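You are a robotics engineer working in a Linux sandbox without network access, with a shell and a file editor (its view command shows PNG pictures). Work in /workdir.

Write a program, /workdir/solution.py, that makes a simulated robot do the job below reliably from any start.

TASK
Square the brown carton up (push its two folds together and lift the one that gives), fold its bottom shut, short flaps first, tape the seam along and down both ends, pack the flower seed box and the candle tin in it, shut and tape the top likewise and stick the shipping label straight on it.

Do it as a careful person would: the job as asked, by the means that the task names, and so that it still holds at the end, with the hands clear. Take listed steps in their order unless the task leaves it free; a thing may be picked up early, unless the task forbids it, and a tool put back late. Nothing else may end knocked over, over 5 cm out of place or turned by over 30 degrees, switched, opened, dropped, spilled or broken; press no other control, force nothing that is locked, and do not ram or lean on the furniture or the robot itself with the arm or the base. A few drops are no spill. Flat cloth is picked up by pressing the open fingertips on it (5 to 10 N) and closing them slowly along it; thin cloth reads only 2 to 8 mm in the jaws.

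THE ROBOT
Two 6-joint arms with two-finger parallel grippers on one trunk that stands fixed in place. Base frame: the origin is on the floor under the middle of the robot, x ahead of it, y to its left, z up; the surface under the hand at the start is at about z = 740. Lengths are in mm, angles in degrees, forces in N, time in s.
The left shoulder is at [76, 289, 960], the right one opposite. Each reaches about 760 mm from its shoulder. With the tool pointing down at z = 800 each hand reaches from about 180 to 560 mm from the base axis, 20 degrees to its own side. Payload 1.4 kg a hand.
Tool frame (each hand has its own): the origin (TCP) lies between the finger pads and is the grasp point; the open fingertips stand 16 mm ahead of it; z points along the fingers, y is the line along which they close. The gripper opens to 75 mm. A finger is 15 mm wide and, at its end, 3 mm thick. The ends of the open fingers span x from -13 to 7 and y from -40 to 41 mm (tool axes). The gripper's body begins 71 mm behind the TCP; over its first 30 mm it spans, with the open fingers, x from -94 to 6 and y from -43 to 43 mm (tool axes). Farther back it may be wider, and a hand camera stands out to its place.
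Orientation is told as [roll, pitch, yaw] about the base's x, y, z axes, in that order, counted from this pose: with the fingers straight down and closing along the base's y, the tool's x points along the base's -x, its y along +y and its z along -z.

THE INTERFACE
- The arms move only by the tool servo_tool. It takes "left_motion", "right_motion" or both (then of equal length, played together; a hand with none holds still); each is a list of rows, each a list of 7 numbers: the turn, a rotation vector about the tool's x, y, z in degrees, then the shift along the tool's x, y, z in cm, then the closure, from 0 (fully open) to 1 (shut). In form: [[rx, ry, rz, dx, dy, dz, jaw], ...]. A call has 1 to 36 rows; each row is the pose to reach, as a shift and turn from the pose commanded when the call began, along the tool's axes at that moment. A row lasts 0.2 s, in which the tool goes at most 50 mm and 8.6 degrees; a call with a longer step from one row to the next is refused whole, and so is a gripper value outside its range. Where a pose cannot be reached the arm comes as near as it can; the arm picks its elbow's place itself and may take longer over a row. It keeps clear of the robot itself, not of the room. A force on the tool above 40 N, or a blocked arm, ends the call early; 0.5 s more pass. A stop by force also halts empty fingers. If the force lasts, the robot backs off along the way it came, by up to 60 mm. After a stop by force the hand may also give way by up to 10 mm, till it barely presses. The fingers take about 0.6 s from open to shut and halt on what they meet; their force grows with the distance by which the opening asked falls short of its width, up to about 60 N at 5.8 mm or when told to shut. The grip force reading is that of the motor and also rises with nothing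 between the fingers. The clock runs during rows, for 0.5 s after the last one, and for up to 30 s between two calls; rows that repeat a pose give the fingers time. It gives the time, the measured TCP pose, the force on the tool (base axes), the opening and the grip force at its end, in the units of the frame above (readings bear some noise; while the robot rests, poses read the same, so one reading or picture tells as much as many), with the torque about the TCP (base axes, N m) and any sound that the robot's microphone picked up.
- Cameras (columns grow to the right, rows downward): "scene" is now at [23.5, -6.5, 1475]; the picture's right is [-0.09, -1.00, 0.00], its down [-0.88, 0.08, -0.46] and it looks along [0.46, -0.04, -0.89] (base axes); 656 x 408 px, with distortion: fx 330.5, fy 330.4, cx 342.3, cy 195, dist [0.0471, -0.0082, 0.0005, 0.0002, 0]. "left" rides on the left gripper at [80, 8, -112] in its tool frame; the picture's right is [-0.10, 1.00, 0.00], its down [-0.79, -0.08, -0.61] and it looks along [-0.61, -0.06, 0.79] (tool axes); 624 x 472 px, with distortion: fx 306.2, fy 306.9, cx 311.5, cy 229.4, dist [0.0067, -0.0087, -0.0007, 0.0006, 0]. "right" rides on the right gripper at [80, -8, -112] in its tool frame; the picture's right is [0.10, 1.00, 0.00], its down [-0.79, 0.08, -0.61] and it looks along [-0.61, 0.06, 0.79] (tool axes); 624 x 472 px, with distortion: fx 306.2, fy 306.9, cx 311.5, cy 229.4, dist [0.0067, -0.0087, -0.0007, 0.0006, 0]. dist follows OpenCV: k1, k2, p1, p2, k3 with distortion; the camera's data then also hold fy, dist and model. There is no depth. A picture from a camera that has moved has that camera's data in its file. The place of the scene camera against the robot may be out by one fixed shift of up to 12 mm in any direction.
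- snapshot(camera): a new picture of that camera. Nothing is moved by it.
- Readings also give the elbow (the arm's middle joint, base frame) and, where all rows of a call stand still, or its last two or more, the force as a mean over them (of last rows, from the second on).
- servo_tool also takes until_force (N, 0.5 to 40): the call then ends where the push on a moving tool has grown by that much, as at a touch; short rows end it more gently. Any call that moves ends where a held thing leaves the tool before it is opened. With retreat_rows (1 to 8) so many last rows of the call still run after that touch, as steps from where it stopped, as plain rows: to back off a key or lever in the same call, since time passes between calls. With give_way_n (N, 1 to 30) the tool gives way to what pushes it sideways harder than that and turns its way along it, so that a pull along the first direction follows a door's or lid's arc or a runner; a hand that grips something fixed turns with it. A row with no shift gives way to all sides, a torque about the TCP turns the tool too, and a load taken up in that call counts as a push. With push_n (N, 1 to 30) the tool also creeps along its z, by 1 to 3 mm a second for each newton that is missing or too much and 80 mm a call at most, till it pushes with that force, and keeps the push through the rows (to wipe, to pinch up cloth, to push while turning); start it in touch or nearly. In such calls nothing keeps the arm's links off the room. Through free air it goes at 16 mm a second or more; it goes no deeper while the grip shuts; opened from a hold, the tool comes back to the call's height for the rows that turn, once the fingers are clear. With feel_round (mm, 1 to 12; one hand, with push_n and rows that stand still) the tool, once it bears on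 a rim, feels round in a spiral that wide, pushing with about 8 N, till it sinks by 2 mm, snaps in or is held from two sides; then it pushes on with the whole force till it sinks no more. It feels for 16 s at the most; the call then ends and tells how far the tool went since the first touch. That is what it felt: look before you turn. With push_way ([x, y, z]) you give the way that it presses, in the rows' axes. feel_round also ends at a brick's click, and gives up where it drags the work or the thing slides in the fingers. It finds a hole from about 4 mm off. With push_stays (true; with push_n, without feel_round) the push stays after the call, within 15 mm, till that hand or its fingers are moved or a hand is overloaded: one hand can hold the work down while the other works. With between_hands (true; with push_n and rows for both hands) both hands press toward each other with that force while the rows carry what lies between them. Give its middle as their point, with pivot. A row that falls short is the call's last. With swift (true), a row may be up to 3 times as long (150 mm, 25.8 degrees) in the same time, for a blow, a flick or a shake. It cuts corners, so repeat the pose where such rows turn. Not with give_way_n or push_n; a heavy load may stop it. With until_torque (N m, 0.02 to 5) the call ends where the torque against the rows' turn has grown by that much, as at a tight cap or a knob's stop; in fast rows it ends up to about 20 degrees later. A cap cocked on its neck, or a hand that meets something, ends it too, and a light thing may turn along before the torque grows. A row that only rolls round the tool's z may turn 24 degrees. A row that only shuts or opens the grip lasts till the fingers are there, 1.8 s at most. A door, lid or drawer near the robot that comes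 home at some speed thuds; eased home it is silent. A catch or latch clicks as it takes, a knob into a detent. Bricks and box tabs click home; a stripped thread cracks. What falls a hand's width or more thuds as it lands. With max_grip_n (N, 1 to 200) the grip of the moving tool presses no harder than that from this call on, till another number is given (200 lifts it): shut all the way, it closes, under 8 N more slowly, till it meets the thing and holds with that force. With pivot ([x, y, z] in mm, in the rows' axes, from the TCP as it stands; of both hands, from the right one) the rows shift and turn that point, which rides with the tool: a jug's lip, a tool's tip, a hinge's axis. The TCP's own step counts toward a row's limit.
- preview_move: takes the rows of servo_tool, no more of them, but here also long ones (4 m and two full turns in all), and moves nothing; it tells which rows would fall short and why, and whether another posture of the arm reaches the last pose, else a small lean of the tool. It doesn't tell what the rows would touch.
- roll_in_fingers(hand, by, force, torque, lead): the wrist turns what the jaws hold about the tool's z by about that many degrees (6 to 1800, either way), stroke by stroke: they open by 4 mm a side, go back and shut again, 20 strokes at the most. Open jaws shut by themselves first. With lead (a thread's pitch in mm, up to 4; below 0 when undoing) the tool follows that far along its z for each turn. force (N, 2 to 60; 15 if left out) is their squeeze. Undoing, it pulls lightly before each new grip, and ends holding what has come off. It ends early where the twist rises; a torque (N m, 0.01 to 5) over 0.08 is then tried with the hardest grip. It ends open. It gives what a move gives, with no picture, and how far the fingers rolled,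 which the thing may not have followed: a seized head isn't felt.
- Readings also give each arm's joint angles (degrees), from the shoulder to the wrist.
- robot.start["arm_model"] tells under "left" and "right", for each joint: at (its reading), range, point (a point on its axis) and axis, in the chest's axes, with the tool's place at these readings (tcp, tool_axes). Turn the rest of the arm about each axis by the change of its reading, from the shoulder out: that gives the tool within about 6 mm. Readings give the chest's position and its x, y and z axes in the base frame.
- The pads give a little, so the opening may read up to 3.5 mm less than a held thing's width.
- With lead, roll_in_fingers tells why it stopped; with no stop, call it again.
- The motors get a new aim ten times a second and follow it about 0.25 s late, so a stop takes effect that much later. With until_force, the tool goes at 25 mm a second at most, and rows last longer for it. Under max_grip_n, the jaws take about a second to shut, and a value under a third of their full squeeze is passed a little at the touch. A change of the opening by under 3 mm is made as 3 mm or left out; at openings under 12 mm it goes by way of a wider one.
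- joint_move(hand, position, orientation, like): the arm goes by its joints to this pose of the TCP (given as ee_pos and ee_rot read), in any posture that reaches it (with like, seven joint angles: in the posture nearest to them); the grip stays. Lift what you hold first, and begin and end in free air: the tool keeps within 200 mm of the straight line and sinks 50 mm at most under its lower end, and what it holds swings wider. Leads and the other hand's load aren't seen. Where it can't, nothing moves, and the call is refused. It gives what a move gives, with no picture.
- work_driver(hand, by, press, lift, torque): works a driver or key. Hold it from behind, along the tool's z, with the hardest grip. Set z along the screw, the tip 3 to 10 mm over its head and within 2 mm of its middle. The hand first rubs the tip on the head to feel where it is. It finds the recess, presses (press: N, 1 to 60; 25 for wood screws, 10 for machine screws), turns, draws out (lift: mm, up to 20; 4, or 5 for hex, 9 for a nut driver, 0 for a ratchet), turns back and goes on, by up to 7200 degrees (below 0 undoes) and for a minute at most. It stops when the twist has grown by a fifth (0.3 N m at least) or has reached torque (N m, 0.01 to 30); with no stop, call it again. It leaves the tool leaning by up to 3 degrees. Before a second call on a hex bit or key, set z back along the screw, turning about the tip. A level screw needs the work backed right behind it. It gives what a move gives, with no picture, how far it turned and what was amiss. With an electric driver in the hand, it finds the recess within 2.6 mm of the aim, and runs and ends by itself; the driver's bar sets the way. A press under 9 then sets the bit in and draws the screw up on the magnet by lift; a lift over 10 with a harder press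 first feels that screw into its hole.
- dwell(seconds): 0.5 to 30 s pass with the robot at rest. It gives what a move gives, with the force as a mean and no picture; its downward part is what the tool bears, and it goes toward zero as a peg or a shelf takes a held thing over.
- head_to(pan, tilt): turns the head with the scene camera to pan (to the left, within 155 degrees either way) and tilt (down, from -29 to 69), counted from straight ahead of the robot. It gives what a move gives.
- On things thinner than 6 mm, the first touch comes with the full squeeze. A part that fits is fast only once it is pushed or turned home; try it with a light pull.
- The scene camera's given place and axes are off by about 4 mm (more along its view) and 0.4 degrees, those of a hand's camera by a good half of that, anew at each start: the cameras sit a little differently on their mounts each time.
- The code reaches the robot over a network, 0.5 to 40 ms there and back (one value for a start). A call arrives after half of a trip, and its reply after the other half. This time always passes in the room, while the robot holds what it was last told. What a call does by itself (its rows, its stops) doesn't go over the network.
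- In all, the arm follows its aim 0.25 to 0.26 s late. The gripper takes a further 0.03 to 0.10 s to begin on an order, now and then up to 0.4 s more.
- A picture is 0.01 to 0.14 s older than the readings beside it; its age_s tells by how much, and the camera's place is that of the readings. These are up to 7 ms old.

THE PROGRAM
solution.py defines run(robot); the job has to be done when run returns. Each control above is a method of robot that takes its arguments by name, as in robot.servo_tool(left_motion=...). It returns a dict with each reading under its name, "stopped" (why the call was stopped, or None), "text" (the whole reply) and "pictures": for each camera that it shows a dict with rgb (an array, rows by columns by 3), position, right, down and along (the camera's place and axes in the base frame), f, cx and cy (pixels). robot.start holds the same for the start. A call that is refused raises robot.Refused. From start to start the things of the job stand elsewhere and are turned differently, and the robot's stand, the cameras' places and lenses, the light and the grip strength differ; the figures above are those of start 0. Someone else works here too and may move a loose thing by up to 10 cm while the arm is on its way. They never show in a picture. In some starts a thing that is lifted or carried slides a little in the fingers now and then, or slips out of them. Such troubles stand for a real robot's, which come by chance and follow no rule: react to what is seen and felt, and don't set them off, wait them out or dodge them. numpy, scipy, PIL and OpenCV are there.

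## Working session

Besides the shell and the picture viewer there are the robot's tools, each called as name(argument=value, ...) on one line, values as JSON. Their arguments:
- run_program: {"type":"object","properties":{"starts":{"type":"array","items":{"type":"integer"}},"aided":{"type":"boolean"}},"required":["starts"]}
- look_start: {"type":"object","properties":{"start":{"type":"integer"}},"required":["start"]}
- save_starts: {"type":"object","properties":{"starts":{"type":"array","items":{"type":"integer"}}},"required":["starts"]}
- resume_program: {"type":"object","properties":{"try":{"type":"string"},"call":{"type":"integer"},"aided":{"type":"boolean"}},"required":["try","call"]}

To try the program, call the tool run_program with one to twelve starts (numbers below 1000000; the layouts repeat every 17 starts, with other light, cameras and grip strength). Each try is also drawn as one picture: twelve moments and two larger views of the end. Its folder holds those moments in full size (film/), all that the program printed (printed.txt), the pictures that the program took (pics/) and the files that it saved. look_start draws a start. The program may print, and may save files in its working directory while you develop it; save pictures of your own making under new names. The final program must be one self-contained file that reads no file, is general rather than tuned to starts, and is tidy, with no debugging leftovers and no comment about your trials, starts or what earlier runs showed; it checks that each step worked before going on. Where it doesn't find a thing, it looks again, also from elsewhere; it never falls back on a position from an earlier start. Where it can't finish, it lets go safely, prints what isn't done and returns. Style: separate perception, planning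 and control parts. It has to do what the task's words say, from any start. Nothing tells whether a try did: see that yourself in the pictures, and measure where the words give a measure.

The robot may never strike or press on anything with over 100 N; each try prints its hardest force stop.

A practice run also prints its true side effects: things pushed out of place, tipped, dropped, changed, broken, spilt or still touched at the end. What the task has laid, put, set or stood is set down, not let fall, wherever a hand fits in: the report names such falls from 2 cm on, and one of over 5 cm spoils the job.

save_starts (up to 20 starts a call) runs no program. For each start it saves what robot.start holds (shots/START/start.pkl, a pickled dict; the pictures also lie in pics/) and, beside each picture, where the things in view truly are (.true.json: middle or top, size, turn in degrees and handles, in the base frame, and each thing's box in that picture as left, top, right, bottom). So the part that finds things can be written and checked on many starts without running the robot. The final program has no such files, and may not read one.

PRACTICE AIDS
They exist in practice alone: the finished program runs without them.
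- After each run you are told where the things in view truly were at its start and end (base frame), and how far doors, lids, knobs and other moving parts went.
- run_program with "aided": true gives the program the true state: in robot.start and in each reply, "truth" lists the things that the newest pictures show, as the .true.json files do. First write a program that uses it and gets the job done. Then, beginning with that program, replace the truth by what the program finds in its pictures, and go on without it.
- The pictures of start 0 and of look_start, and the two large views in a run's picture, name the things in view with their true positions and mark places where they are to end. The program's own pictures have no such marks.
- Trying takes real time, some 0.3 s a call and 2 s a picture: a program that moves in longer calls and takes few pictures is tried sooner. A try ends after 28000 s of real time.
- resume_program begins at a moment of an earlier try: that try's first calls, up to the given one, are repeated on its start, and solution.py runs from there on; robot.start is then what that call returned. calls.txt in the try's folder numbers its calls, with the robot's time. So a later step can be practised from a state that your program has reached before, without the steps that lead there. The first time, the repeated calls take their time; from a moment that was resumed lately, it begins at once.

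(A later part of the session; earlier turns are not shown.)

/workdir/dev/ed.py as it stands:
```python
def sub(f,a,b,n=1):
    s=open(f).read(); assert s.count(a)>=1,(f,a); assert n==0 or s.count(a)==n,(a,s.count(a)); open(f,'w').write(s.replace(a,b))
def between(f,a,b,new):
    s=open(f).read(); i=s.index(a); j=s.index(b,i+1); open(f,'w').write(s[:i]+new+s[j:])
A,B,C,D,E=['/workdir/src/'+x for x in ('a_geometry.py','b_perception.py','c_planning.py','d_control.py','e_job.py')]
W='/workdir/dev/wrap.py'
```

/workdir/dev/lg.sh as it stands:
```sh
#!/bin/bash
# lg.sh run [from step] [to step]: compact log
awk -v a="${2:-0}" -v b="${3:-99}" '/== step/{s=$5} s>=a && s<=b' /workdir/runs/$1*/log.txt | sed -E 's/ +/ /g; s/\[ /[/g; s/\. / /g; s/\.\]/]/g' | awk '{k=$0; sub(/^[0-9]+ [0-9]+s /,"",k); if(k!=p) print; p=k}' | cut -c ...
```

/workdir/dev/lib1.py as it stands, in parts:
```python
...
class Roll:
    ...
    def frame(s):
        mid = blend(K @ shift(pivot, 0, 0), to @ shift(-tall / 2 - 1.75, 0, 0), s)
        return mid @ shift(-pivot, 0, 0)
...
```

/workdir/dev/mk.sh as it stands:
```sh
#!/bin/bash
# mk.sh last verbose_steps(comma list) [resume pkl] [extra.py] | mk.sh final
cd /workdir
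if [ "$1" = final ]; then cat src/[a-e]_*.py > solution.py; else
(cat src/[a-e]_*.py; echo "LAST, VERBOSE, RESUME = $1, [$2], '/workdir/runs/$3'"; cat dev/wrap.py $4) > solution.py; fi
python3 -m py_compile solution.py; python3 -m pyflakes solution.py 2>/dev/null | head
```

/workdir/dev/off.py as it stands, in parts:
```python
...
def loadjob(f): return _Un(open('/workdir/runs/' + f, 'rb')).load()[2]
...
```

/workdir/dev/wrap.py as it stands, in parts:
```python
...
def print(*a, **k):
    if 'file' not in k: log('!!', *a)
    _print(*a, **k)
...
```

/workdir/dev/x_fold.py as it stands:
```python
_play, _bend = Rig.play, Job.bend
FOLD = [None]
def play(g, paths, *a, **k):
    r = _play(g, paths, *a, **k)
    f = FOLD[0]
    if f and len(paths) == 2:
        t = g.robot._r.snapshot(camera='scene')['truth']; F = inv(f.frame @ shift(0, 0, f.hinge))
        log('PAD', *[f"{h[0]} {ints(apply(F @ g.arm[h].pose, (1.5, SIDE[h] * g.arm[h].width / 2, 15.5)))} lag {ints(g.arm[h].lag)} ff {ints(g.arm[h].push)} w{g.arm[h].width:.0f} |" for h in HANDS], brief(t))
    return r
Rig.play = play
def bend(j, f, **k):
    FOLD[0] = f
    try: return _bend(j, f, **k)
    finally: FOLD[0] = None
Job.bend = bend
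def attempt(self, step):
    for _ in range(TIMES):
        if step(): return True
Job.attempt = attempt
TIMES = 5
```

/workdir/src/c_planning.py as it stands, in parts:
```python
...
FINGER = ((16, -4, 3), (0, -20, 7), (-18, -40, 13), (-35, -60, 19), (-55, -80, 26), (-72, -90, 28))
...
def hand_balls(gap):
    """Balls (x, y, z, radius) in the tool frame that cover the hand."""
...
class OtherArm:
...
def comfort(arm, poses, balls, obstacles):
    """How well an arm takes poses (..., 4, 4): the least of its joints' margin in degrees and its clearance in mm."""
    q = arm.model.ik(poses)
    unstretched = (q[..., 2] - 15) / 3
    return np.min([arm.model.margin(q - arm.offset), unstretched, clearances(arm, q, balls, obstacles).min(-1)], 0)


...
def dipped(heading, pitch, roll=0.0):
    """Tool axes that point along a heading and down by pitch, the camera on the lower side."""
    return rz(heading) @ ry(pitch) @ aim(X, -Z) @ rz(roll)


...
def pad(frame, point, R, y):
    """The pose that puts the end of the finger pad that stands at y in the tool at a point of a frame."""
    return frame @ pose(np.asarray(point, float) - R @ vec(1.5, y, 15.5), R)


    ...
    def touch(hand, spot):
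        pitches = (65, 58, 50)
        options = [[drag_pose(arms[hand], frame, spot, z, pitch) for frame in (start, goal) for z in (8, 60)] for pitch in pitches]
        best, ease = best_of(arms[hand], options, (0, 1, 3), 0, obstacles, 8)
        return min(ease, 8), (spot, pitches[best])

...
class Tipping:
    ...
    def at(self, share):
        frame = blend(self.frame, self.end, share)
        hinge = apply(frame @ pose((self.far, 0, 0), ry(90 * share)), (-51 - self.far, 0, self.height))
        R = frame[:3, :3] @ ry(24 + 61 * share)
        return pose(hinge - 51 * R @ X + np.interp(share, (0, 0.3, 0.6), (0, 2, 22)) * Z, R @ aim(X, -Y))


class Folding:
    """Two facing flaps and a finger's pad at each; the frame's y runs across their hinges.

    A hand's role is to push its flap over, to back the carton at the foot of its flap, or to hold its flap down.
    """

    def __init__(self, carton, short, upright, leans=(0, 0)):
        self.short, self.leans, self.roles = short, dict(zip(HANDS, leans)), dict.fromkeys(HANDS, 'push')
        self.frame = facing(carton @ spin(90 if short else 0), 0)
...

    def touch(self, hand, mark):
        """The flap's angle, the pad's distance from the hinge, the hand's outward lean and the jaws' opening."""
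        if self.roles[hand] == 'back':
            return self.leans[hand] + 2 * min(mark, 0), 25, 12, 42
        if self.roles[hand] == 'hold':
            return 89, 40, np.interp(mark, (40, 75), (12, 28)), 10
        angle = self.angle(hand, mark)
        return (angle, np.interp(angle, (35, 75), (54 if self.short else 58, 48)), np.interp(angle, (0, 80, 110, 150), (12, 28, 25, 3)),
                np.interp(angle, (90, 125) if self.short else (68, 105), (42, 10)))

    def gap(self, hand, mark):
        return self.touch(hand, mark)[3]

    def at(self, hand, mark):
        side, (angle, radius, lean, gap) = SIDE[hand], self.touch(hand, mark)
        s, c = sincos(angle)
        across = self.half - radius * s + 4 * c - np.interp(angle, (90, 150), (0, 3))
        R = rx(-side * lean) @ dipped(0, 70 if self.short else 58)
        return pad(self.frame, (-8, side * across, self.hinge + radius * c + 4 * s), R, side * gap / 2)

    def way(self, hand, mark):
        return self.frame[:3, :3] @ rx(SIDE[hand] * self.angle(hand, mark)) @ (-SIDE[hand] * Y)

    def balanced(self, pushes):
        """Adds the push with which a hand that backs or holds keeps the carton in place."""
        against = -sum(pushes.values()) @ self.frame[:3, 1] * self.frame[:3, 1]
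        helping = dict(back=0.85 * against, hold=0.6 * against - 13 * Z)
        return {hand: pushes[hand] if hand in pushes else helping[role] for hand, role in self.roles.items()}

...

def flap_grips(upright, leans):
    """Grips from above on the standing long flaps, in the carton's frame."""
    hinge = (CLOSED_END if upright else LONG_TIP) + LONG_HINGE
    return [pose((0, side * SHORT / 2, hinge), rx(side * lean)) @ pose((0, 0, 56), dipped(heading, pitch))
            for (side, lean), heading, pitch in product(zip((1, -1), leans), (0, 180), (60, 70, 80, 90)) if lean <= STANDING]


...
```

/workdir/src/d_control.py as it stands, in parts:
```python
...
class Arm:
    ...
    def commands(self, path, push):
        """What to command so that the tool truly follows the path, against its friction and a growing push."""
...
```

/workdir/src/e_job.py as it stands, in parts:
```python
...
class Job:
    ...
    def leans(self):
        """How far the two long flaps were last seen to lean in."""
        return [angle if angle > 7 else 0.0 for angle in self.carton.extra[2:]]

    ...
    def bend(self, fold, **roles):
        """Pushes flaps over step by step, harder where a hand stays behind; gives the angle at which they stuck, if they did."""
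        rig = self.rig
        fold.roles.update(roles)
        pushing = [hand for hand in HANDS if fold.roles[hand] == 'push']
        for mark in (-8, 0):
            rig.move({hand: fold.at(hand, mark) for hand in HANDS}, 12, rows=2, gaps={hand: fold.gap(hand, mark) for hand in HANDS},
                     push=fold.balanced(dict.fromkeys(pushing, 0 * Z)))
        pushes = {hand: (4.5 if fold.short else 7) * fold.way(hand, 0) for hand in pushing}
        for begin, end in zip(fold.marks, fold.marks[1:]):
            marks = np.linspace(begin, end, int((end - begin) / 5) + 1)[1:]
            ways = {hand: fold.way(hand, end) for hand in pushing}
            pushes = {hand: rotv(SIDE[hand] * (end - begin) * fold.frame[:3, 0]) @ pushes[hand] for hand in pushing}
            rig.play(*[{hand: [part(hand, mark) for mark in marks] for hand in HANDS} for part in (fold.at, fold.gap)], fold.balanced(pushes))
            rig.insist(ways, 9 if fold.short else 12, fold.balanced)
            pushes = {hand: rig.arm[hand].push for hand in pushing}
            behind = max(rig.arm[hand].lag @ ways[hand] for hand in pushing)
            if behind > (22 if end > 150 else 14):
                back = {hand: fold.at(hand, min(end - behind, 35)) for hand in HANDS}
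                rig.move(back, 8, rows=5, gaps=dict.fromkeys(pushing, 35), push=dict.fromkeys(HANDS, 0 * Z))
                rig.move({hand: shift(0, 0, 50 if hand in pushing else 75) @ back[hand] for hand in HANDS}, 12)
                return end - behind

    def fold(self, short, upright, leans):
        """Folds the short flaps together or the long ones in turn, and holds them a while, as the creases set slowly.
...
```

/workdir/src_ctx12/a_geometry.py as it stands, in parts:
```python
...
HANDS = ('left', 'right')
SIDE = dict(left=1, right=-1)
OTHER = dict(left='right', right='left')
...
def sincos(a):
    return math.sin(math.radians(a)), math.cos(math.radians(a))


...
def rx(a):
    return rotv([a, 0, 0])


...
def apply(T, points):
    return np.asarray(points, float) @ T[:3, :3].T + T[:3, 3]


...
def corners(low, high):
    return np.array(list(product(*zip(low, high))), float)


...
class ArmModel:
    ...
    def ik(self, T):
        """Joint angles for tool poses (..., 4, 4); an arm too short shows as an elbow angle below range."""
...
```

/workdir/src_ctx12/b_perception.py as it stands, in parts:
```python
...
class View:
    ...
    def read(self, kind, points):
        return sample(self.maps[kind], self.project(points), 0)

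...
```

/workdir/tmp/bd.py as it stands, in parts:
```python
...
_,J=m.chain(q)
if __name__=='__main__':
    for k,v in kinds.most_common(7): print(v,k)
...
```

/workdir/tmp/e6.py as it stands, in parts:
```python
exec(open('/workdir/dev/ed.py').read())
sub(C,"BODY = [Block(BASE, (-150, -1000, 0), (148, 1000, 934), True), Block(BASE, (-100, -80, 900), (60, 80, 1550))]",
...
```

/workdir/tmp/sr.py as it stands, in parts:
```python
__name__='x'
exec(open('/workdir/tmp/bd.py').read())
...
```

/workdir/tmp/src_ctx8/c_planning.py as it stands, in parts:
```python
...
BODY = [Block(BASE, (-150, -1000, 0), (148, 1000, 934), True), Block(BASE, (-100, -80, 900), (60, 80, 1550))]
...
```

```bash
cd /workdir && dev/lg.sh 088_start55 9 9 | grep -v "pic " | tail -42
```

```text
276 361s PAD l -7,80,-40 lag -1,5,-3 ff 0,3,-3 w10 | r -5,-80,-37 lag -3,-5,-6 ff 1,-3,-2 w11 | LB=143 RB=142 w=87 c[331, -110, 866] y-90 t90
278 362s PAD l -8,82,-41 lag 0,4,-2 ff 0,3,-4 w10 | r -5,-81,-38 lag -2,-4,-5 ff 1,-3,-4 w10 | LB=144 RB=143 w=86 c[331, -110, 866] y-90 t90
280 363s PAD l -8,83,-41 lag 0,2,-2 ff 0,4,-4 w10 | r -6,-82,-38 lag -2,-4,-5 ff 1,-4,-5 w10 | LB=145 RB=143 w=86 c[331, -110, 866] y-90 t90
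282 364s PAD l -8,84,-41 lag 0,1,-2 ff 0,4,-4 w10 | r -6,-82,-39 lag -2,-3,-4 ff 1,-4,-5 w10 | LB=146 RB=144 w=86 c[331, -110, 866] y-90 t90
282 364s insist 5N 2/0,1,-2 6N 4/-2,-3,-4
292 395s find carton [405.1 -114.9 -90.3] [87 87 2 -1] q0.91
297 403s refit q0.90 d1
301 408s grip right 3.1
310 422s find carton [430.4 -130.4 0.5] [88 86 -2 1] q0.86
317 434s refit q0.83 d3
323 437s PAD l -8,85,24 lag 0,1,-1 ff 0,0,0 w42 | r -6,-87,60 lag -2,0,-3 ff 0,0,0 w42 | LB=89 RB=88 w=87 c[434, -52, 866] y-179 t90
325 438s PAD l -7,79,28 lag -1,0,-3 ff 0,0,0 w42 | r -7,-79,58 lag 0,0,0 ff 0,0,0 w42 | LB=89 RB=88 w=87 c[433, -54, 866] y-179 t90
327 440s PAD l -8,76,28 lag 0,3,-3 ff 0,-6,0 w42 | r -7,-58,55 lag -1,-1,1 ff 0,7,-2 w43 | BB=18 FB=5 LB=89 RB=88 w=88 c[434, -52, 866] y-179 t90
327 440s insist 7N -1/-1,-1,1
329 441s PAD l -8,77,28 lag -1,2,-3 ff 0,-5,0 w42 | r -7,-46,50 lag 0,1,0 ff 0,6,-4 w42 | BB=32 FB=5 FT=2 LB=89 RB=88 w=88 c[433, -51, 866] y-179 t90
329 441s insist 7N 1/0,1,0
331 442s PAD l -7,77,28 lag -1,2,-3 ff 0,-4,0 w42 | r -8,-33,38 lag 0,-3,0 ff 0,4,-5 w42 | BB=51 FB=5 LB=89 RB=89 w=88 c[433, -51, 866] y-179 t90
331 442s insist 7N -2/0,-3,0
333 443s PAD l -7,77,28 lag -1,2,-3 ff 0,-3,0 w42 | r -8,-27,25 lag 0,-3,0 ff 0,3,-6 w42 | BB=68 FB=4 LB=89 RB=89 w=88 c[434, -52, 866] y-179 t90
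333 443s insist 7N -2/0,-3,0
335 445s PAD l -6,79,28 lag -2,0,-2 ff 0,0,0 w42 | r -7,-26,5 lag -1,-2,1 ff 0,0,-7 w26 | BB=90 BT=2 LB=90 RB=90 w=88 c[434, -53, 866] y-179 t90
335 445s insist 7N -1/-1,-2,1
337 446s PAD l -7,87,60 lag -1,-1,-3 ff 0,0,0 w42 | r -9,-28,3 lag 1,-8,2 ff 0,0,-13 w13 | BB=90 BT=4 LB=90 RB=90 w=87 c[433, -56, 866] y-179 t90
339 447s PAD l -7,79,62 lag -1,0,-4 ff 0,0,0 w42 | r -10,-28,2 lag 2,-7,2 ff 0,0,-13 w9 | BB=90 BT=3 LB=90 RB=90 w=87 c[433, -55, 866] y-179 t90
340 447s SHORT left hand would fall short: row 4 (row 4: the arm would meet the other arm; short by 14.0 mm and 2.0 degrees; no clear posture reaches the last pose from here; it does wi
343 450s PAD l -7,68,61 lag -1,-9,-4 ff 0,-7,-2 w42 | r -7,-28,5 lag -1,-7,0 ff 0,4,-13 w9 | BB=90 BT=6 FB=5 LB=90 RB=90 w=87 c[434, -59, 866] y-179 t90
345 451s STOP stopped in row 3 (left hand): the arm was blocked (hand on something outside); the commanded pose is now the measured one
347 452s !! nd].goal] * rows for hand in forces}, push=forces)
 ~~~~~~~~~^^^^^^^^^^^^^^^^^^^^^^^^^^^^^^^^^^^^^^^^^^^^^^^^^^^^^^^^^^^^^^^^^^^^^^
 File "solution.py", line 2657, in play
 r = _play(g, paths, *a, **k)
 File "solution.py", line 2579, in g
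 r = f(self, *a, **k); m = show(self, r, *a, **k)
 File "solution.py", line 2579, in g
 r = f(self, *a, **k); m = show(self, r, *a, **k)
 File "solution.py", line 1529, in play
 self.send(commands, opening, **options)
 ~~~~~~~~~^^^^^^^^^^^^^^^^^^^^^^^^^^^^^^
 File "solution.py", line 1499, in send
 raise Trouble(stopped.split(';')[0])
<run_path>.Trouble: stopped in row 3 (left hand): the arm was blocked (hand on something outside)
```

```bash
cd /workdir && sed -n 1,125p src/c_planning.py; cat dev/off.py | head -40
```

```text
# ======================================================================================== planning

FINGER = ((16, -4, 3), (0, -20, 7), (-18, -40, 13), (-35, -60, 19), (-55, -80, 26), (-72, -90, 28))
NOTHING = np.zeros((0, 4))
SHUT_TOP = {False: LONG_TIP + CLOSED_END, True: 2 * CLOSED_END + 1}


def hand_balls(gap):
    """Balls (x, y, z, radius) in the tool frame that cover the hand."""
    balls = []
    for (z, back, thick), side in product(FINGER, (-1, 1)):
        balls += [(x, side * (gap + thick) / 2, z - 1, 1) for x in np.linspace(back, 6, 2 - back // 35)[1:-1]]
        balls += [(x, side * (gap / 2 + t), z - 1, 1) for x in (back, 6) for t in (0, thick)]
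    balls += [(x, y, z, 2) for x in (-92, -44, 4) for y in (-41, 0, 41) for z in (-74, -92)]
    balls += [(-44, 0, z, 33) for z in (-110, -140)]
    balls += [(x, 0, -115, 10) for x in (5, 25, 45, 65)] + [(88, y, -116, 17) for y in (-6, 6)]
    return np.array(balls, float)


def arm_balls(model, q, balls):
    """Centres and radii of the balls that cover a tool and, last, its arm, for joint angles (..., 6)."""
    T, joints = model.chain(q)
    tool = np.einsum('...ij,nj->...ni', T[..., :3, :3], balls[:, :3]) + T[..., None, :3, 3]
    weights, radii = [], []
    for link, shares, radius in ((0, (0.4, 0.7, 1), 55), (1, (0.25, 0.5, 0.75, 1), 45), (2, (0.5, 1), 42)):
        weights += [np.eye(4)[link] * (1 - s) + np.eye(4)[link + 1] * s for s in shares]
        radii += [radius] * len(shares)
    return np.concatenate([tool, np.array(weights) @ joints], -2), np.r_[balls[:, 3], radii]


def arm_solids(model, q, gap, carried, own):
    """Convex solids that cover what a camera sees of an arm; own tells that it is this hand's camera."""
    T, joints = model.chain(q)
    solids = [np.array([(x, side * (gap / 2 + t), z + 2) for z, back, thick in FINGER for x in (back - 2, 9) for t in (-2, thick + 2)])
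              for side in (-1, 1)]
    solids.append(corners((-97, -max(46, gap / 2 + 31), -95), (9, max(46, gap / 2 + 31), -68)))
    if own:
        return [apply(T, solid) for solid in solids]
    solids += [corners((-80, -36, -170), (-8, 36, -92)), corners((0, -24, -134), (106, 24, -98))]
    solids += [corners(ball[:3] - ball[3], ball[:3] + ball[3]) for ball in carried]
    cube = corners((-42,) * 3, (42,) * 3)
    return [apply(T, solid) for solid in solids] + [np.vstack([a + cube, b + cube]) for a, b in zip(joints, joints[1:])]


class Block:
    """A box-shaped obstacle between two corners given in its frame."""

    def __init__(self, frame, low, high):
        self.back = inv(frame @ shift(*(vec(*low) + vec(*high)) / 2))
        self.half = np.abs(vec(*high) - vec(*low)) / 2

    def distance(self, points):
        d = np.abs(apply(self.back, points)) - self.half
        return np.linalg.norm(np.maximum(d, 0), axis=-1) + np.minimum(d.max(-1), 0)


class OtherArm:
    """An arm as an obstacle for the other one."""

    def __init__(self, model, q, gap, carried):
        balls = [(x, side * (gap / 2 + y), z, r) for side in (-1, 1)
                 for x, y, z, r in ((-3, 2, 4, 14), (-15, 5, -25, 25), (-55, 8, -62, 36), (-15, 8, -65, 32))]
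        balls += [(-44, 0, -105, 45), (-44, 0, -140, 36), (20, 0, -115, 14), (50, 0, -115, 14), (88, 0, -116, 25), *carried]
        self.centres, self.radii = arm_balls(model, q, np.array(balls, float))

    def distance(self, points):
        square = (points ** 2).sum(-1)[..., None] - 2 * points @ self.centres.T + (self.centres ** 2).sum(-1)
        return (np.sqrt(np.maximum(square, 0)) - self.radii).min(-1)


STAND, MAST = BODY = [Block(BASE, (-300, -428, 0), (158, 428, 856)), Block(BASE, (-100, -60, 850), (20, 60, 1550))]
TABLE_TOP = Block(BASE, (150, -1000, 600), (1000, 1000, TABLE))
LOW_THINGS = Block(BASE, (150, -1000, 600), (1000, 1000, TABLE + 85))


def poster_blocks(frame):
    """The leaning poster and the parcels at the back of the table."""
    return [Block(frame @ pose((0, 0, 0), ry(28)), (0, -220, 0), (300, 220, 320)),
            Block(BASE, (frame[0, 3] + 120, -1000, 0), (1200, 1000, TABLE + 200))]


def wall_block(edge):
    """The wall that may stand beyond the table's left edge."""
    return Block(BASE, (-500, edge + 60, 0), (1500, edge + 500, 2000))


def feeder_blocks(frame):
    return [Block(frame, (-33, -60, 0), (85, 60, FEEDER_TOP)), Block(frame, (-57, -38, FEEDER_TOP - 3), (0, 38, FEEDER_TOP + 1))]


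def roll_blocks(frame):
    return [Block(frame @ spin(turn), (-53, -15, 0), (53, 15, 55)) for turn in range(0, 180, 30)]


def gun_blocks(frame):
    return [Block(frame, (-153, -27, 0), (-25, -6, 42)), Block(frame, (70, -63, 0), (153, 0, 56)), *roll_blocks(frame @ shift(39, 8, 0))]


def carton_block(frame, height):
    return Block(frame, (-115, -80, 0), (115, 80, height))


def self_room(model, q):
    """How far the hand is from where the robot stops it, short of its stand and of its own upper arm."""
    guarded = np.array([(0, 30, 0, 22), (0, -30, 0, 22), (-33, 15, -68, 59), (-33, -15, -68, 59), (85, 0, -114, 20), (-44, 0, -150, 49)])
    centres = arm_balls(model, q, guarded)[0][..., :len(guarded), :]
    joints, shares = model.chain(q)[1], np.linspace(0, 1, 7)[:, None]
    upper = joints[..., :1, :] * (1 - shares) + joints[..., 1:2, :] * shares
    from_arm = np.linalg.norm(centres[..., None, :] - upper[..., None, :, :], axis=-1).min(-1) - 45
    from_foot = np.linalg.norm(np.maximum(centres - model.foot, (-np.inf, -np.inf, 0)), axis=-1) - 54
    return (np.min([STAND.distance(centres), from_arm, from_foot], 0) - guarded[:, 3]).min(-1)


def clearances(arm, q, balls, obstacles):
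    """Distance of an arm from the robot itself and from each obstacle (last axis), for joint angles (..., 6)."""
    centres, radii = arm_balls(arm.model, q, balls)
    return np.stack([self_room(arm.told, q - arm.offset) - 12, *[(o.distance(centres) - radii).min(-1) for o in obstacles]], -1)


def comfort(arm, poses, balls, obstacles):
    """How well an arm takes poses (..., 4, 4): the least of its joints' margin in degrees and its clearance in mm."""
    q = arm.model.ik(poses)
    unstretched = (q[..., 2] - 15) / 3
    return np.min([arm.model.margin(q - arm.offset), unstretched, clearances(arm, q, balls, obstacles).min(-1)], 0)

import pickle, json, glob, sys, os, time
for f in sorted(glob.glob('/workdir/src/[a-e]_*.py')): exec(compile(open(f).read(), f, 'exec'))
exec(open('/workdir/dev/model.py').read())
np.set_printoptions(precision=1,suppress=True,linewidth=170)
M={h:ArmModel(MODEL[h],vec(0.1,0,960.1)) for h in HANDS}
_b=open('/workdir/dev/base.py').read(); exec(_b[_b.index('def loadpic'):])
def draw(v,items,zoom=1,box=None):
    im=cv2.resize(v.rgb,None,fx=zoom,fy=zoom,interpolation=cv2.INTER_CUBIC)
    for layers,frame in items:
        for kind,solids in layers.items():
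            m=np.zeros(im.shape[:2],np.uint8)
            for s in solids: cv2.fillConvexPoly(m,cv2.convexHull((((v.project(apply(frame,s))+.5)*zoom-.5)*16).astype(np.int32)),1,shift=4)
            im[(m-cv2.erode(m,np.ones((3,3),np.uint8),borderValue=1))>0]=dict(card=(255,0,0),thing=(0,0,255),green=(255,255,0)).get(kind,(255,0,255))
    if box is not None: im=im[int(box[1]*zoom):int(box[3]*zoom),int(box[0]*zoom):int(box[2]*zoom)]
    return im.copy()
def crop(v,layers,frame,size=330,pad=12):
    p=v.project(apply(frame,np.vstack([s for ss in layers.values() for s in ss]))); c=(p.min(0)+p.max(0))/2; r=np.ptp(p,axis=0).max()/2+pad
    lo=np.maximum(c-r,0); return draw(v,[(layers,frame)],size/2/r,(*lo,*(lo+2*r)))
class _Un(pickle.Unpickler):
    def persistent_load(s, n): return None if n in ('robot', 'None') else globals()[n]
def loadjob(f): return _Un(open('/workdir/runs/' + f, 'rb')).load()[2]
def sceneview(job, f):
    v = View(loadpic('/workdir/runs/' + f), 'scene'); v.T = job.rig.calibration.camera(v); return v
def calviews(run):
    """batches of (views, true flat carton frame) of a run"""
    import re
    job = loadjob(run + '/state0.pkl'); d = f'/workdir/runs/{run}/pics/'
    mount = {h: inv(job.rig.arm[h].reading) @ View(loadpic(d + f'000_{h}.png'), h).told for h in HANDS}
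    fs = sorted(glob.glob(d + '*.png'), key=lambda f: int(os.path.basename(f).split('_')[0]))[3:]
    kinds = ''.join(os.path.basename(f).split('_')[1][0] for f in fs); out = []
    truths = []
    for l in open(f'/workdir/runs/{run}/log.txt'):
        m = re.search(r'c\[(-?\d+), (-?\d+), \d+\] y(-?\d+)', l)
        if m: last = [float(x) for x in m.groups()]
        if ' add ' in l: truths.append(last)
    for m, t in zip(re.finditer('l{3,}r{3,}s', kinds), truths):
        vs = []
        for f in fs[m.start():m.end()]:
            n = os.path.basename(f)[:-4].split('_')[1]; v = View(loadpic(f), n)
            if n != 'scene': v.tool = v.told @ inv(mount[n])
```

```bash
cd /workdir && cat > tmp/t.py <<'EOF'
exec(open('/workdir/dev/off.py').read())
import copy
G=np.array([(0, 30, 0, 22), (0, -30, 0, 22), (-33, 15, -68, 59), (-33, -15, -68, 59), (85, 0, -114, 20), (-44, 0, -150, 49)],float)
job=loadjob('087_start55/state9.pkl')
def cmd(h,T,push):
    a=copy.copy(job.rig.arm[h]); a.goal=T; a.push=push; a.lead=a.lead*0; a.trim=a.trim*0
    return a.commands([T],push)[0]
def room(Ts):
    a,b=[apply(T,G[:,:3]) for T in Ts]
    return (np.linalg.norm(a[:,None]-b,axis=-1)-G[:,3]-G[:,3,None]).min()
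def padat(f,h,angle,radius,lean,gap,pitch,x=-8):
    side=SIDE[h]; s,c=sincos(angle)
    return pad(f.frame,(x,side*(f.half-radius*s+4*c),f.hinge+radius*c+4*s),rx(-side*lean)@dipped(0,pitch),side*gap/2)
for place,up in ((job.places.bottom_along,False),(job.places.top_along,True)):
  for holder in HANDS:
    pusher=OTHER[holder]
    f=Folding(place,False,up)
    for (radius,lean,pitch,k,x) in ((40,12,58,.6,-8),(44,28,62,.8,-8),(44,30,66,.8,-8),(44,32,68,.8,-8),(44,32,68,.8,-25),(44,35,74,.8,-25)):
        H=padat(f,holder,89,radius,lean,10,pitch,x)
        out=[]
        for F in (7,11):
            for mark in (20,35,50,65):
                P=padat(f,pusher,*f.touch(pusher,mark),58,x); p=F*f.way(pusher,mark); y=f.frame[:3,1]
                out.append(room([cmd(pusher,P,p),cmd(holder,H,-k*(p@y)*y-11*Z)]))
        arm=job.rig.arm[holder]
        print(up,holder,(radius,lean,pitch,x),'tilt %.0f'%np.degrees(np.arccos(-H[2,2])),'ease %.0f'%comfort(arm,H,hand_balls(10),[*job.tall,*BODY]),arm.model.ik(H).round(),np.round(out))
EOF
python3 tmp/t.py
```

```text
False left (40, 12, 58, -8) tilt 34 ease 18 [ 50.  38.  68.  45. 107.  49.] [-41. -54. -61. -49. -47. -65. -70. -47.]
False left (44, 28, 62, -8) tilt 39 ease 23 [45. 30. 84. 27. 92. 51.] [-24. -35. -37. -27. -45. -59. -53. -28.]
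False left (44, 30, 66, -8) tilt 38 ease 22 [43. 31. 82. 29. 87. 51.] [-24. -34. -35. -24. -46. -57. -48. -23.]
False left (44, 32, 68, -8) tilt 38 ease 23 [42. 31. 83. 28. 83. 51.] [-21. -30. -32. -21. -43. -53. -44. -20.]
False left (44, 32, 68, -25) tilt 38 ease 24 [44. 28. 87. 27. 84. 52.] [-20. -29. -30. -19. -43. -51. -42. -18.]
False left (44, 35, 74, -25) tilt 38 ease 23 [41. 31. 84. 29. 76. 51.] [-16. -24. -24. -14. -37. -42. -33. -11.]
False right (40, 12, 58, -8) tilt 34 ease 33 [ 19.   4. 115.  28.  91.  23.] [-34. -51. -63. -46. -49. -56. -65. -52.]
False right (44, 28, 62, -8) tilt 39 ease 34 [ 11.   4. 117.  24.  72.  24.] [-30. -46. -51. -33. -35. -62. -60. -31.]
False right (44, 30, 66, -8) tilt 38 ease 33 [ 10.   7. 113.  29.  68.  22.] [-31. -46. -49. -31. -37. -62. -55. -28.]
False right (44, 32, 68, -8) tilt 38 ease 32 [  8.   9. 111.  30.  64.  22.] [-30. -44. -46. -27. -36. -59. -50. -27.]
False right (44, 32, 68, -25) tilt 38 ease 33 [  9.   5. 115.  30.  65.  22.] [-30. -43. -44. -26. -36. -58. -49. -27.]
False right (44, 35, 74, -25) tilt 38 ease 31 [  7.  11. 109.  37.  59.  18.] [-25. -36. -36. -19. -31. -47. -38. -25.]
True left (40, 12, 58, -8) tilt 34 ease 22 [ 51.  39.  82.  33. 113.  61.] [-49. -59. -59. -44. -64. -76. -60. -46.]
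True left (44, 28, 62, -8) tilt 39 ease 28 [ 46.  31. 100.  11. 101.  62.] [-27. -34. -32. -20. -57. -60. -44. -20.]
True left (44, 30, 66, -8) tilt 38 ease 28 [ 45.  31. 100.  11.  95.  61.] [-24. -31. -28. -16. -54. -54. -38. -15.]
True left (44, 32, 68, -8) tilt 38 ease 29 [ 43.  31. 101.  10.  92.  61.] [-20. -26. -24. -13. -49. -48. -34. -12.]
True left (44, 32, 68, -25) tilt 38 ease 30 [ 45.  30. 104.   9.  93.  63.] [-19. -25. -22. -11. -47. -46. -32. -10.]
True left (44, 35, 74, -25) tilt 38 ease 29 [ 42.  31. 103.   9.  84.  61.] [-13. -18. -16.  -6. -37. -36. -23.  -3.]
True right (40, 12, 58, -8) tilt 34 ease 35 [ 20.  14. 121.  12.  84.  13.] [-23. -40. -54. -43. -41. -45. -65. -44.]
True right (44, 28, 62, -8) tilt 39 ease 35 [ 12.  17. 119.  12.  66.  14.] [-23. -40. -49. -33. -31. -48. -62. -26.]
True right (44, 30, 66, -8) tilt 38 ease 33 [ 11.  20. 114.  18.  62.  12.] [-25. -42. -48. -31. -30. -51. -60. -22.]
True right (44, 32, 68, -8) tilt 38 ease 32 [ 10.  22. 112.  21.  60.  11.] [-24. -40. -45. -28. -27. -50. -55. -21.]
True right (44, 32, 68, -25) tilt 38 ease 34 [ 10.  19. 117.  20.  60.  11.] [-25. -40. -45. -27. -27. -50. -55. -21.]
True right (44, 35, 74, -25) tilt 38 ease 31 [  9.  25. 109.  30.  56.   7.] [-22. -35. -37. -20. -21. -44. -44. -22.]
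```

```bash
cd /workdir && sed -n 118,120p runs/088_start55/calls.txt | cut -c1-400; grep -h "meet the other" runs/0[5-8]*/log.txt | cut -c1-150 | tail -12; cat > tmp/t.py <<'EOF'
exec(open('/workdir/dev/off.py').read())
import copy
from scipy.spatial import cKDTree, ConvexHull
New=Folding
s=open('src_ctx12/c_planning.py').read(); exec(s[s.index('class Folding'):s.index('def flap_grips')]); Old=Folding; Folding=New
job=loadjob('087_start55/state9.pkl')
def cmd(h,T,push):
    a=copy.copy(job.rig.arm[h]); a.goal=T; a.push=push; a.lead=a.lead*0; a.trim=a.trim*0
    return a.commands([T],push)[0]
def solids(T,gap):
    so=[np.array([(x, side * (gap / 2 + t), z) for z, back, thick in FINGER for x in (back, 7) for t in (0, thick)]) for side in (-1, 1)]
    so+=[corners((-94,-43,-101),(6,43,-71)),corners((-76, -32, -170), (-12, 32, -92)),corners((0, -22, -134), (104, 22, -98))]
    return [apply(T,x) for x in so]
dirs=np.random.default_rng(0).normal(size=(6000,3)); dirs[:,1]=np.abs(dirs[:,1])*2+.5; dirs/=np.linalg.norm(dirs,axis=1)[:,None]
def room(L,R,gl,gr):
    a=np.array([(x@dirs.T).min(0) for x in solids(L,gl)]); b=np.array([(x@dirs.T).max(0) for x in solids(R,gr)])
    d=(a[:,None]-b).max(-1); return '%d%s'%(d.min(),''.join('ffbwc'[i] for i in np.unravel_index(d.argmin(),d.shape)))
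def padat(f,h,angle,radius,lean,gap,pitch,x=-8):
    side=SIDE[h]; s,c=sincos(angle)
    return pad(f.frame,(x,side*(f.half-radius*s+4*c),f.hinge+radius*c+4*s),rx(-side*lean)@dipped(0,pitch),side*gap/2)
if __name__=='__main__':
 for place,up in ((job.places.bottom_along,False),):
  o=Old(place,False,up)
  for full in (0,1):
   print('old',[room(*[cmd(h,o.at(h,m),F*o.way(h,m)) for h in HANDS],*[75 if full else o.gap('left',m)]*2) for F in (7,11) for m in (20,35,50,65,88)])
  for holder in HANDS:
    pusher=OTHER[holder]
    f=Folding(place,False,up)
    for (radius,lean,pitch,k,x) in ((40,12,58,.6,-8),(44,32,68,.8,-8),(36,35,74,.7,-8)):
      for full in (0,1):
        H=padat(f,holder,89,radius,lean,10,pitch,x)
        out=[]
        for F in (7,11):
            for mark in (20,35,50,65):
                P=padat(f,pusher,*f.touch(pusher,mark),58,x); p=F*f.way(pusher,mark); y=f.frame[:3,1]
                c={pusher:(cmd(pusher,P,p),75 if full else 42),holder:(cmd(holder,H,-k*(p@y)*y-13*Z),75 if full else 10)}
                out.append(room(c['left'][0],c['right'][0],c['left'][1],c['right'][1]))
        print(holder,(radius,lean,pitch,x),full,*out)
EOF
python3 tmp/t.py
```

```text
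118 157.2 s snapshot
119 157.2 s preview_move
120 163.0 s servo_tool
593 644s SHORT right hand would fall short: row 2 (row 2: the arm would meet the other arm; short by 12.0 mm and 1.0 degrees; no clear posture reaches
596 645s SHORT right hand would fall short: row 1, 2, 3 (row 1: the arm would meet the other arm; short by 6.0 mm and 1.0 degrees; no clear posture re
599 647s SHORT right hand would fall short: row 1, 2, 3 (row 1: the arm would meet the other arm; short by 18.0 mm and 3.0 degrees; no clear posture r
602 648s SHORT right hand would fall short: row 1, 2, 3 (row 1: the arm would meet the other arm; short by 30.0 mm and 4.0 degrees; no clear posture r
605 650s SHORT right hand would fall short: row 1, 2, 3 (row 1: the arm would meet the other arm; short by 39.0 mm and 4.0 degrees; no clear posture r
608 651s SHORT right hand would fall short: row 1, 2, 3, 4 (row 1: the arm would meet the other arm; short by 30.0 mm and 2.0 degrees; no clear postur
611 653s SHORT right hand would fall short: row 1, 2, 3, 4 (row 1: the arm would meet the other arm; short by 38.0 mm and 2.0 degrees; no clear postur
614 654s SHORT right hand would fall short: row 1, 2, 3, 4 (row 1: the arm would meet the other arm; short by 43.0 mm and 2.0 degrees; no clear postur
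617 656s SHORT right hand would fall short: row 1, 2, 3, 4, 5 (row 1: the arm would meet the other arm; short by 36.0 mm and 1.0 degrees; another post
620 657s SHORT right hand would fall short: row 1, 2, 3, 4, 5 (row 1: the arm would meet the other arm; short by 41.0 mm and 1.0 degrees; another post
623 659s SHORT right hand would fall short: row 1, 2, 3, 4, 5 (row 1: the arm would meet the other arm; short by 45.0 mm and 1.0 degrees; another post
340 447s SHORT left hand would fall short: row 4 (row 4: the arm would meet the other arm; short by 14.0 mm and 2.0 degrees; no clear posture reaches 
old ['-43ff', '-52ff', '-18ff', '4ff', '39bb', '-74ff', '-74ff', '-25ff', '12ff', '54bf']
old ['-73ff', '-82ff', '-49ff', '-31ff', '-9ff', '-80ff', '-86ff', '-54ff', '-25ff', '5ff']
left (40, 12, 58, -8) 0 -5bf -10bf -7bf 1bf -31bf -31bf -21bf -5bf
left (40, 12, 58, -8) 1 -19bf -25bf -27ff -35ff -31bf -44bf -40ff -42ff
left (44, 32, 68, -8) 0 31bf 24bf 25bf 33bf 4bf 0bf 9bf 24bf
left (44, 32, 68, -8) 1 7ff -2ff -12ff -4ff -6bf -15ff -30ff -15ff
left (36, 35, 74, -8) 0 43bf 34bf 35bf 43bf 17bf 12bf 21bf 39bf
left (36, 35, 74, -8) 1 14ff 2ff -2ff 3ff 3ff -10ff -19ff -4ff
right (40, 12, 58, -8) 0 -23fb -25fb -17fb -3fb -29fw -45fb -28fb -6fb
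right (40, 12, 58, -8) 1 -21fb -37fb -38ff -41ff -29fw -47fb -51ff -43ff
right (44, 32, 68, -8) 0 10fb 2fb 9fb 22fb -12fb -18fb -2fb 18ff
right (44, 32, 68, -8) 1 1fb -13ff -30ff -19ff -10fw -30fb -46ff -26ff
right (36, 35, 74, -8) 0 22fb 15fb 22fb 34ff 1fb -4fb 9ff 29ff
right (36, 35, 74, -8) 1 7ff -9ff -19ff -9ff -1fb -21ff -34ff -14ff
```

```bash
cd /workdir && cat > tmp/t2.py <<'EOF'
__name__='x'
exec(open('/workdir/tmp/t.py').read())
def room(L,R,gl,gr):
    a=np.array([(x@dirs.T).min(0) for x in solids(L,gl)]); b=np.array([(x@dirs.T).max(0) for x in solids(R,gr)])
    d=(a[:,None]-b).max(-1); ff=d[:2,:2].min(); d[:2,:2]=99; return '%d%s(%d)'%(d.min(),''.join('ffbwc'[i] for i in np.unravel_index(d.argmin(),d.shape)),ff)
place=job.places.bottom_along
o=Old(place,False,False)
for h in HANDS: print(h, apply(cmd(h,o.at(h,20),7*o.way(h,20)),(0,0,14))-apply(o.at(h,20),(0,0,14)))
print('old cc',[room(*[cmd(h,o.at(h,m),F*o.way(h,m)) for h in HANDS],*[o.gap('left',m)]*2) for F in (7,11) for m in (20,35,50,65)])
print('old ca',[room(*[cmd(h,o.at(h,m),F*o.way(h,m)*(h=='left')) for h in HANDS],*[o.gap('left',m)]*2) for F in (7,11) for m in (20,35,50,65)])
f=Folding(place,False,False)
for holder in HANDS:
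  pusher=OTHER[holder]
  for (radius,lean,pitch,k,x) in ((40,12,58,.6,-8),(40,12,58,0,-8),(44,32,68,.8,-8),(44,32,68,0,-8)):
        H=padat(f,holder,89,radius,lean,10,pitch,x)
        out=[]
        for F in (7,11):
            for mark in (20,35,50,65):
                P=padat(f,pusher,*f.touch(pusher,mark),58,x); p=F*f.way(pusher,mark); y=f.frame[:3,1]
                c={pusher:(cmd(pusher,P,p),42),holder:(cmd(holder,H,-k*(p@y)*y-13*Z*(k>0)),10)}
                out.append(room(c['left'][0],c['right'][0],c['left'][1],c['right'][1]))
        print(holder,(radius,lean,pitch,k),*out)
EOF
sed -i "s/^__name__='x'$//" tmp/t2.py; sed -i "s/^if __name__=='__main__':/if sys.argv[0].endswith('t.py'):/" tmp/t.py; python3 tmp/t2.py; grep -l "meet the other" runs/0[5-8]*/log.txt
```

```text
left [-11.8 -42.6  11.9]
right [-6.2 31.4 -2. ]
old cc ['-26fb(-43)', '-24fb(-52)', '15fb(-18)', '38bf(4)', '-39fb(-74)', '-31fb(-74)', '10bf(-25)', '38bf(12)']
old ca ['-10fb(-19)', '-18fb(-29)', '27bf(1)', '42bf(19)', '-25fb(-35)', '-20fb(-39)', '25bf(5)', '47bf(31)']
left (40, 12, 58, 0.6) -5bf(6) -10bf(0) -7bf(2) 1bf(11) -31bf(-4) -31bf(-15) -21bf(-12) -5bf(4)
left (40, 12, 58, 0) -14bf(-6) -20bf(-13) -20bf(-13) -10bf(-5) -27bf(-20) -31bf(-24) -23bf(-16) -3bf(-3)
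left (44, 32, 68, 0.8) 31bf(42) 24bf(33) 25bf(33) 33bf(40) 4bf(16) 0bf(9) 9bf(14) 24bf(30)
left (44, 32, 68, 0) 11bf(8) 7bf(-1) 11bf(-1) 21bf(4) 0bf(-7) 0bf(-10) 8bf(-2) 24bf(8)
right (40, 12, 58, 0.6) -23fb(6) -25fb(-8) -17fb(-8) -3fb(5) -29fw(-4) -45fb(-18) -28fb(-20) -6fb(3)
right (40, 12, 58, 0) -24fb(-16) -27fb(-19) -22fb(-14) -10fb(-1) -44fb(-19) -40fb(-33) -25fb(-17) -2fb(3)
right (44, 32, 68, 0.8) 10fb(23) 2fb(12) 9fb(13) 22fb(24) -12fb(15) -18fb(-7) -2fb(-2) 19fb(18)
right (44, 32, 68, 0) 3fb(5) 0fb(-1) 8fb(0) 22fb(10) -16fb(-10) -9fb(-14) 6fb(0) 28fb(17)
runs/071_start18/log.txt
runs/072_start17/log.txt
runs/072_start21/log.txt
runs/072_start23/log.txt
runs/077_start36/log.txt
runs/088_start55/log.txt
```

```bash
cd /workdir && cat > tmp/t2.py <<'EOF'
exec(open('/workdir/tmp/t.py').read())
G=np.array([(0, 30, 0, 22), (0, -30, 0, 22), (-33, 15, -68, 59), (-33, -15, -68, 59), (85, 0, -114, 20), (-44, 0, -150, 49)],float)
def room(L,R,*_):
    a,b=[apply(T,G[:,:3]) for T in (L,R)]
    d=(np.linalg.norm(a[:,None]-b,axis=-1)-G[:,3]-G[:,3,None])
    return 'tt%d,tb%d,bb%d,w%d'%(d[:2,:2].min(),min(d[:2,2:4].min(),d[2:4,:2].min()),d[2:4,2:4].min(),min(d[5].min(),d[:,5].min()))
place=job.places.bottom_along
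o=Old(place,False,False)
print('old cc',[room(*[cmd(h,o.at(h,m),F*o.way(h,m)) for h in HANDS],*[o.gap('left',m)]*2) for F in (7,11) for m in (20,35,50,65)])
o=Old(job.places.bottom_across,True,False)
print('old short',[room(*[cmd(h,o.at(h,m),F*o.way(h,m)) for h in HANDS],*[o.gap('left',m)]*2) for F in (5,) for m in (20,35,50,65,90,115,140)])
f=Folding(place,False,False)
for holder in HANDS:
  pusher=OTHER[holder]
  for (radius,lean,pitch,k,x) in ((40,12,58,.6,-8),(44,32,68,.8,-8)):
        H=padat(f,holder,89,radius,lean,10,pitch,x)
        out=[]
        for F,mark in ((5.25,15),(7,20),(7,35),(7,50),(11,20),(11,35),(11,50)):
                P=padat(f,pusher,*f.touch(pusher,mark),58,x); p=F*f.way(pusher,mark); y=f.frame[:3,1]
                c={pusher:(cmd(pusher,P,p),42),holder:(cmd(holder,H,-k*(p@y)*y-13*Z*(k>0)),10)}
                out.append(room(c['left'][0],c['right'][0],c['left'][1],c['right'][1]))
        print(holder,(radius,lean,pitch,k),*out)
f.roles['left']='back'
for m in (20,35,50,65):
    p=f.balanced(dict(right=7*f.way('right',m))); print('back',room(*[cmd(h,f.at(h,m),p[h]) for h in HANDS]))
EOF
python3 tmp/t2.py; grep -h "insist" runs/08[5-7]*/log.txt | awk '{print $4,$6}' | sort | uniq -c | sort -rn | head -30 | tr '\n' ';'
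```

```text
old cc ['tt-28,tb-34,bb-72,w-3', 'tt-28,tb-34,bb-80,w-7', 'tt-25,tb-18,bb-30,w45', 'tt-41,tb-3,bb-8,w66', 'tt-18,tb-47,bb-93,w-24', 'tt-15,tb-38,bb-99,w-20', 'tt-18,tb-19,bb-38,w39', 'tt-30,tb-6,bb-7,w63']
old short ['tt12,tb25,bb18,w79', 'tt0,tb18,bb9,w73', 'tt-2,tb20,bb10,w76', 'tt3,tb27,bb18,w86', 'tt18,tb42,bb32,w99', 'tt54,tb69,bb53,w111', 'tt84,tb83,bb47,w91']
left (40, 12, 58, 0.6) tt78,tb-18,bb16,w1 tt65,tb-29,bb5,w-8 tt51,tb-42,bb-6,w-16 tt39,tb-53,bb-18,w-15 tt47,tb-37,bb-8,w-25 tt30,tb-55,bb-23,w-31 tt16,tb-73,bb-36,w-26
left (44, 32, 68, 0.8) tt76,tb5,bb41,w42 tt68,tb-9,bb29,w30 tt55,tb-19,bb18,w28 tt40,tb-23,bb10,w32 tt43,tb-30,bb9,w8 tt29,tb-41,bb-2,w13 tt22,tb-39,bb-8,w20
right (40, 12, 58, 0.6) tt72,tb-18,bb13,w-6 tt60,tb-25,bb3,w-18 tt43,tb-42,bb-12,w-25 tt28,tb-56,bb-27,w-20 tt50,tb-41,bb-10,w-36 tt26,tb-48,bb-28,w-42 tt5,tb-68,bb-47,w-28
right (44, 32, 68, 0.8) tt60,tb-11,bb27,w23 tt47,tb-22,bb16,w11 tt32,tb-37,bb2,w15 tt19,tb-42,bb-8,w22 tt35,tb-29,bb3,w-13 tt12,tb-53,bb-15,w1 tt-2,tb-52,bb-27,w13
back tt-19,tb-18,bb-57,w14
back tt-16,tb-18,bb-59,w14
back tt-12,tb-28,bb-49,w13
back tt-2,tb-28,bb-31,w21
     23 4N 4N;     11 7N 7N;      9 5N 5N;      7 4N 6N;      7 3N 3N;      6 5N 6N;      5 6N 7N;      4 6N 6N;      4 6N 5N;      4 3N 2N;      3 8N 8N;      3 6N 8N;      3 2N 2N;      2 9N 3N;      2 9N 2N;      2 8N 9N;      2 8N 6N;      2 7N 6N;      2 7N 4N;      2 5N 3N;      2 4N 5N;      2 3N 4N;      2 2N 6N;      2 2 4.5/3;      2 0 4.8/2;      2 -1 3.4/3;      1 8N 7N;      1 8N 5N;      1 7N 5N;      1 7 4.4/10;
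```

```bash
cd /workdir && cat > tmp/e.py <<'EOF'
exec(open('/workdir/dev/ed.py').read())
between(C,'    def touch(self, hand, mark):','    def way(self, hand, mark):','''    def touch(self, hand, mark):
        """The flap's angle, the pad's distance from the hinge, the hand's outward lean and pitch, and the jaws' opening."""
        if self.roles[hand] == 'back':
            return self.leans[hand] + 2 * min(mark, 0), 25, 12, 58, 42
        if self.roles[hand] == 'hold':
            return 89, 43, 33, 71, 10
        angle = self.angle(hand, mark)
        lean = np.interp(angle, (0, 80, 110, 150), (12, 28, 25, 3))
        if self.short:
            return angle, np.interp(angle, (35, 75), (54, 48)), lean, 70, np.interp(angle, (90, 125), (42, 10))
        return angle, np.interp(angle, (35, 80), (58, 45)), lean, 58, np.interp(angle, (68, 105), (42, 10))

    def gap(self, hand, mark):
        return self.touch(hand, mark)[-1]

    def at(self, hand, mark):
        side, (angle, radius, lean, pitch, gap) = SIDE[hand], self.touch(hand, mark)
        s, c = sincos(angle)
        across = self.half - radius * s + 4 * c - np.interp(angle, (90, 150), (0, 3))
        return pad(self.frame, (-8, side * across, self.hinge + radius * c + 4 * s), rx(-side * lean) @ dipped(0, pitch), side * gap / 2)

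''')
sub(C,'hold=0.6 * against - 13 * Z','hold=0.75 * against - 12 * Z')
sub(E,'9 if fold.short else 12, fold.balanced','9 if fold.short or end < 30 else 12, fold.balanced')
EOF
python3 tmp/e.py; dev/mk.sh 10 "" 087_start55/state9.pkl dev/x_fold.py
```

```text
(no output)
```

resume_program(try="087_start55", call=222, aided=true)

```text
start 55: the program ran to its end; ended at 490 s after 226 calls; force stops 0; side effects: none; picture: runs/089_start55/film.png
truly, at the start (base frame, mm): brown carton middle [399.0, -160.0, 742.0], turned -95.0 degrees; flower seed box middle [315.0, 69.0, 760.0], turned 167.0 degrees; brown carton inside top [355.0, -156.0, 818.0], turned -95.0 degrees; candle tin middle [388.0, 216.0, 761.0], turned 12.0 degrees; shipping label middle [567.0, 91.0, 815.0], turned -122.0 degrees; brown carton left bottom flap middle [318.0, -117.0, 748.0], turned to 0.0 degrees (shut 90.0, open 0.0); brown carton front bottom flap middle [311.0, -152.0, 742.0], turned to 0.0 degrees (shut 90.0, open 0.0); brown carton left wall middle [402.0, -125.0, 748.0], turned to 2.0 degrees (shut 90.0, open 0.0); brown carton back bottom flap middle [297.0, -301.0, 751.0], turned to 0.0 degrees (shut 90.0, open 0.0); brown carton back wall middle [385.0, -310.0, 751.0], turned to 178.0 degrees (shut 90.0, open 0.0); brown carton left top flap middle [487.0, -133.0, 748.0], turned to 0.0 degrees (shut 90.0, open 0.0); brown carton front top flap middle [488.0, -169.0, 742.0], turned to 0.0 degrees (shut 90.0, open 0.0); spare tape roll middle [385.0, 355.0, 764.0], turned -90.0 degrees; label feeder middle [589.0, 77.0, 777.0], turned -122.0 degrees; brown carton back top flap middle [473.0, -318.0, 751.0], turned to 0.0 degrees (shut 90.0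, open 0.0); spare printer roll middle [605.0, 325.0, 780.0], turned -90.0 degrees
truly, at the end (base frame, mm): brown carton middle [436.0, -54.0, 866.0], turned -179.0 degrees; flower seed box middle [287.0, 178.0, 760.0], turned -179.0 degrees; brown carton inside top [437.0, -130.0, 911.0], turned -179.0 degrees; candle tin middle [388.0, 216.0, 761.0], turned 12.0 degrees; shipping label middle [567.0, 91.0, 815.0], turned -122.0 degrees; spare tape roll middle [385.0, 355.0, 764.0], turned -90.0 degrees; green tape gun middle [468.0, -521.0, 769.0], turned 5.0 degrees; brown carton back wall middle [432.0, -207.0, 866.0], turned to 92.6 degrees (shut 90.0, open 0.0); brown carton back bottom flap middle [431.0, -177.0, 940.0], turned to 52.4 degrees (shut 90.0, open 0.0); spare tape roll middle [465.0, -755.0, 764.0], turned -90.0 degrees; brown carton right wall middle [322.0, -132.0, 866.0], turned to 87.4 degrees (shut 90.0, open 0.0); brown carton right bottom flap middle [360.0, -133.0, 914.0], turned to 89.0 degrees (shut 90.0, open 0.0); brown carton back top flap middle [432.0, -206.0, 778.0], turned to 1.4 degrees (shut 90.0, open 0.0); brown carton front bottom flap middle [436.0, -82.0, 942.0], turned to 48.9 degrees (shut 90.0, open 0.0); spare printer roll middle [605.0, 325.0, 780.0], turned -90.0 degrees
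truly, parts that move: brown carton left bottom flap turns from 90 (shut) to 0 (open) degrees: 0 at the start, 0 to 144.3 on the way, 88.9 at the end; brown carton front bottom flap turns from 90 (shut) to 0 (open) degrees: 0 at the start, -0.5 to 83.8 on the way, 48.9 at the end; brown carton left wall turns from 90 (shut) to 0 (open) degrees: 2 at the start, 2 to 89.3 on the way, 87.4 at the end; brown carton back bottom flap turns from 90 (shut) to 0 (open) degrees: 0 at the start, 0 to 90.3 on the way, 52.4 at the end; brown carton back wall turns from 90 (shut) to 0 (open) degrees: 178 at the start, 90.7 to 178 on the way, 92.6 at the end; brown carton left top flap turns from 90 (shut) to 0 (open) degrees: 0 at the start, 0 to 1.2 on the way, 1.2 at the end; brown carton front top flap turns from 90 (shut) to 0 (open) degrees: 0 at the start, -1.8 to 2.5 on the way, 1 at the end; brown carton back top flap turns from 90 (shut) to 0 (open) degrees: 0 at the start, -1.1 to 7.2 on the way, 1.4 at the end
[9:222] end [395, 489.7]
```

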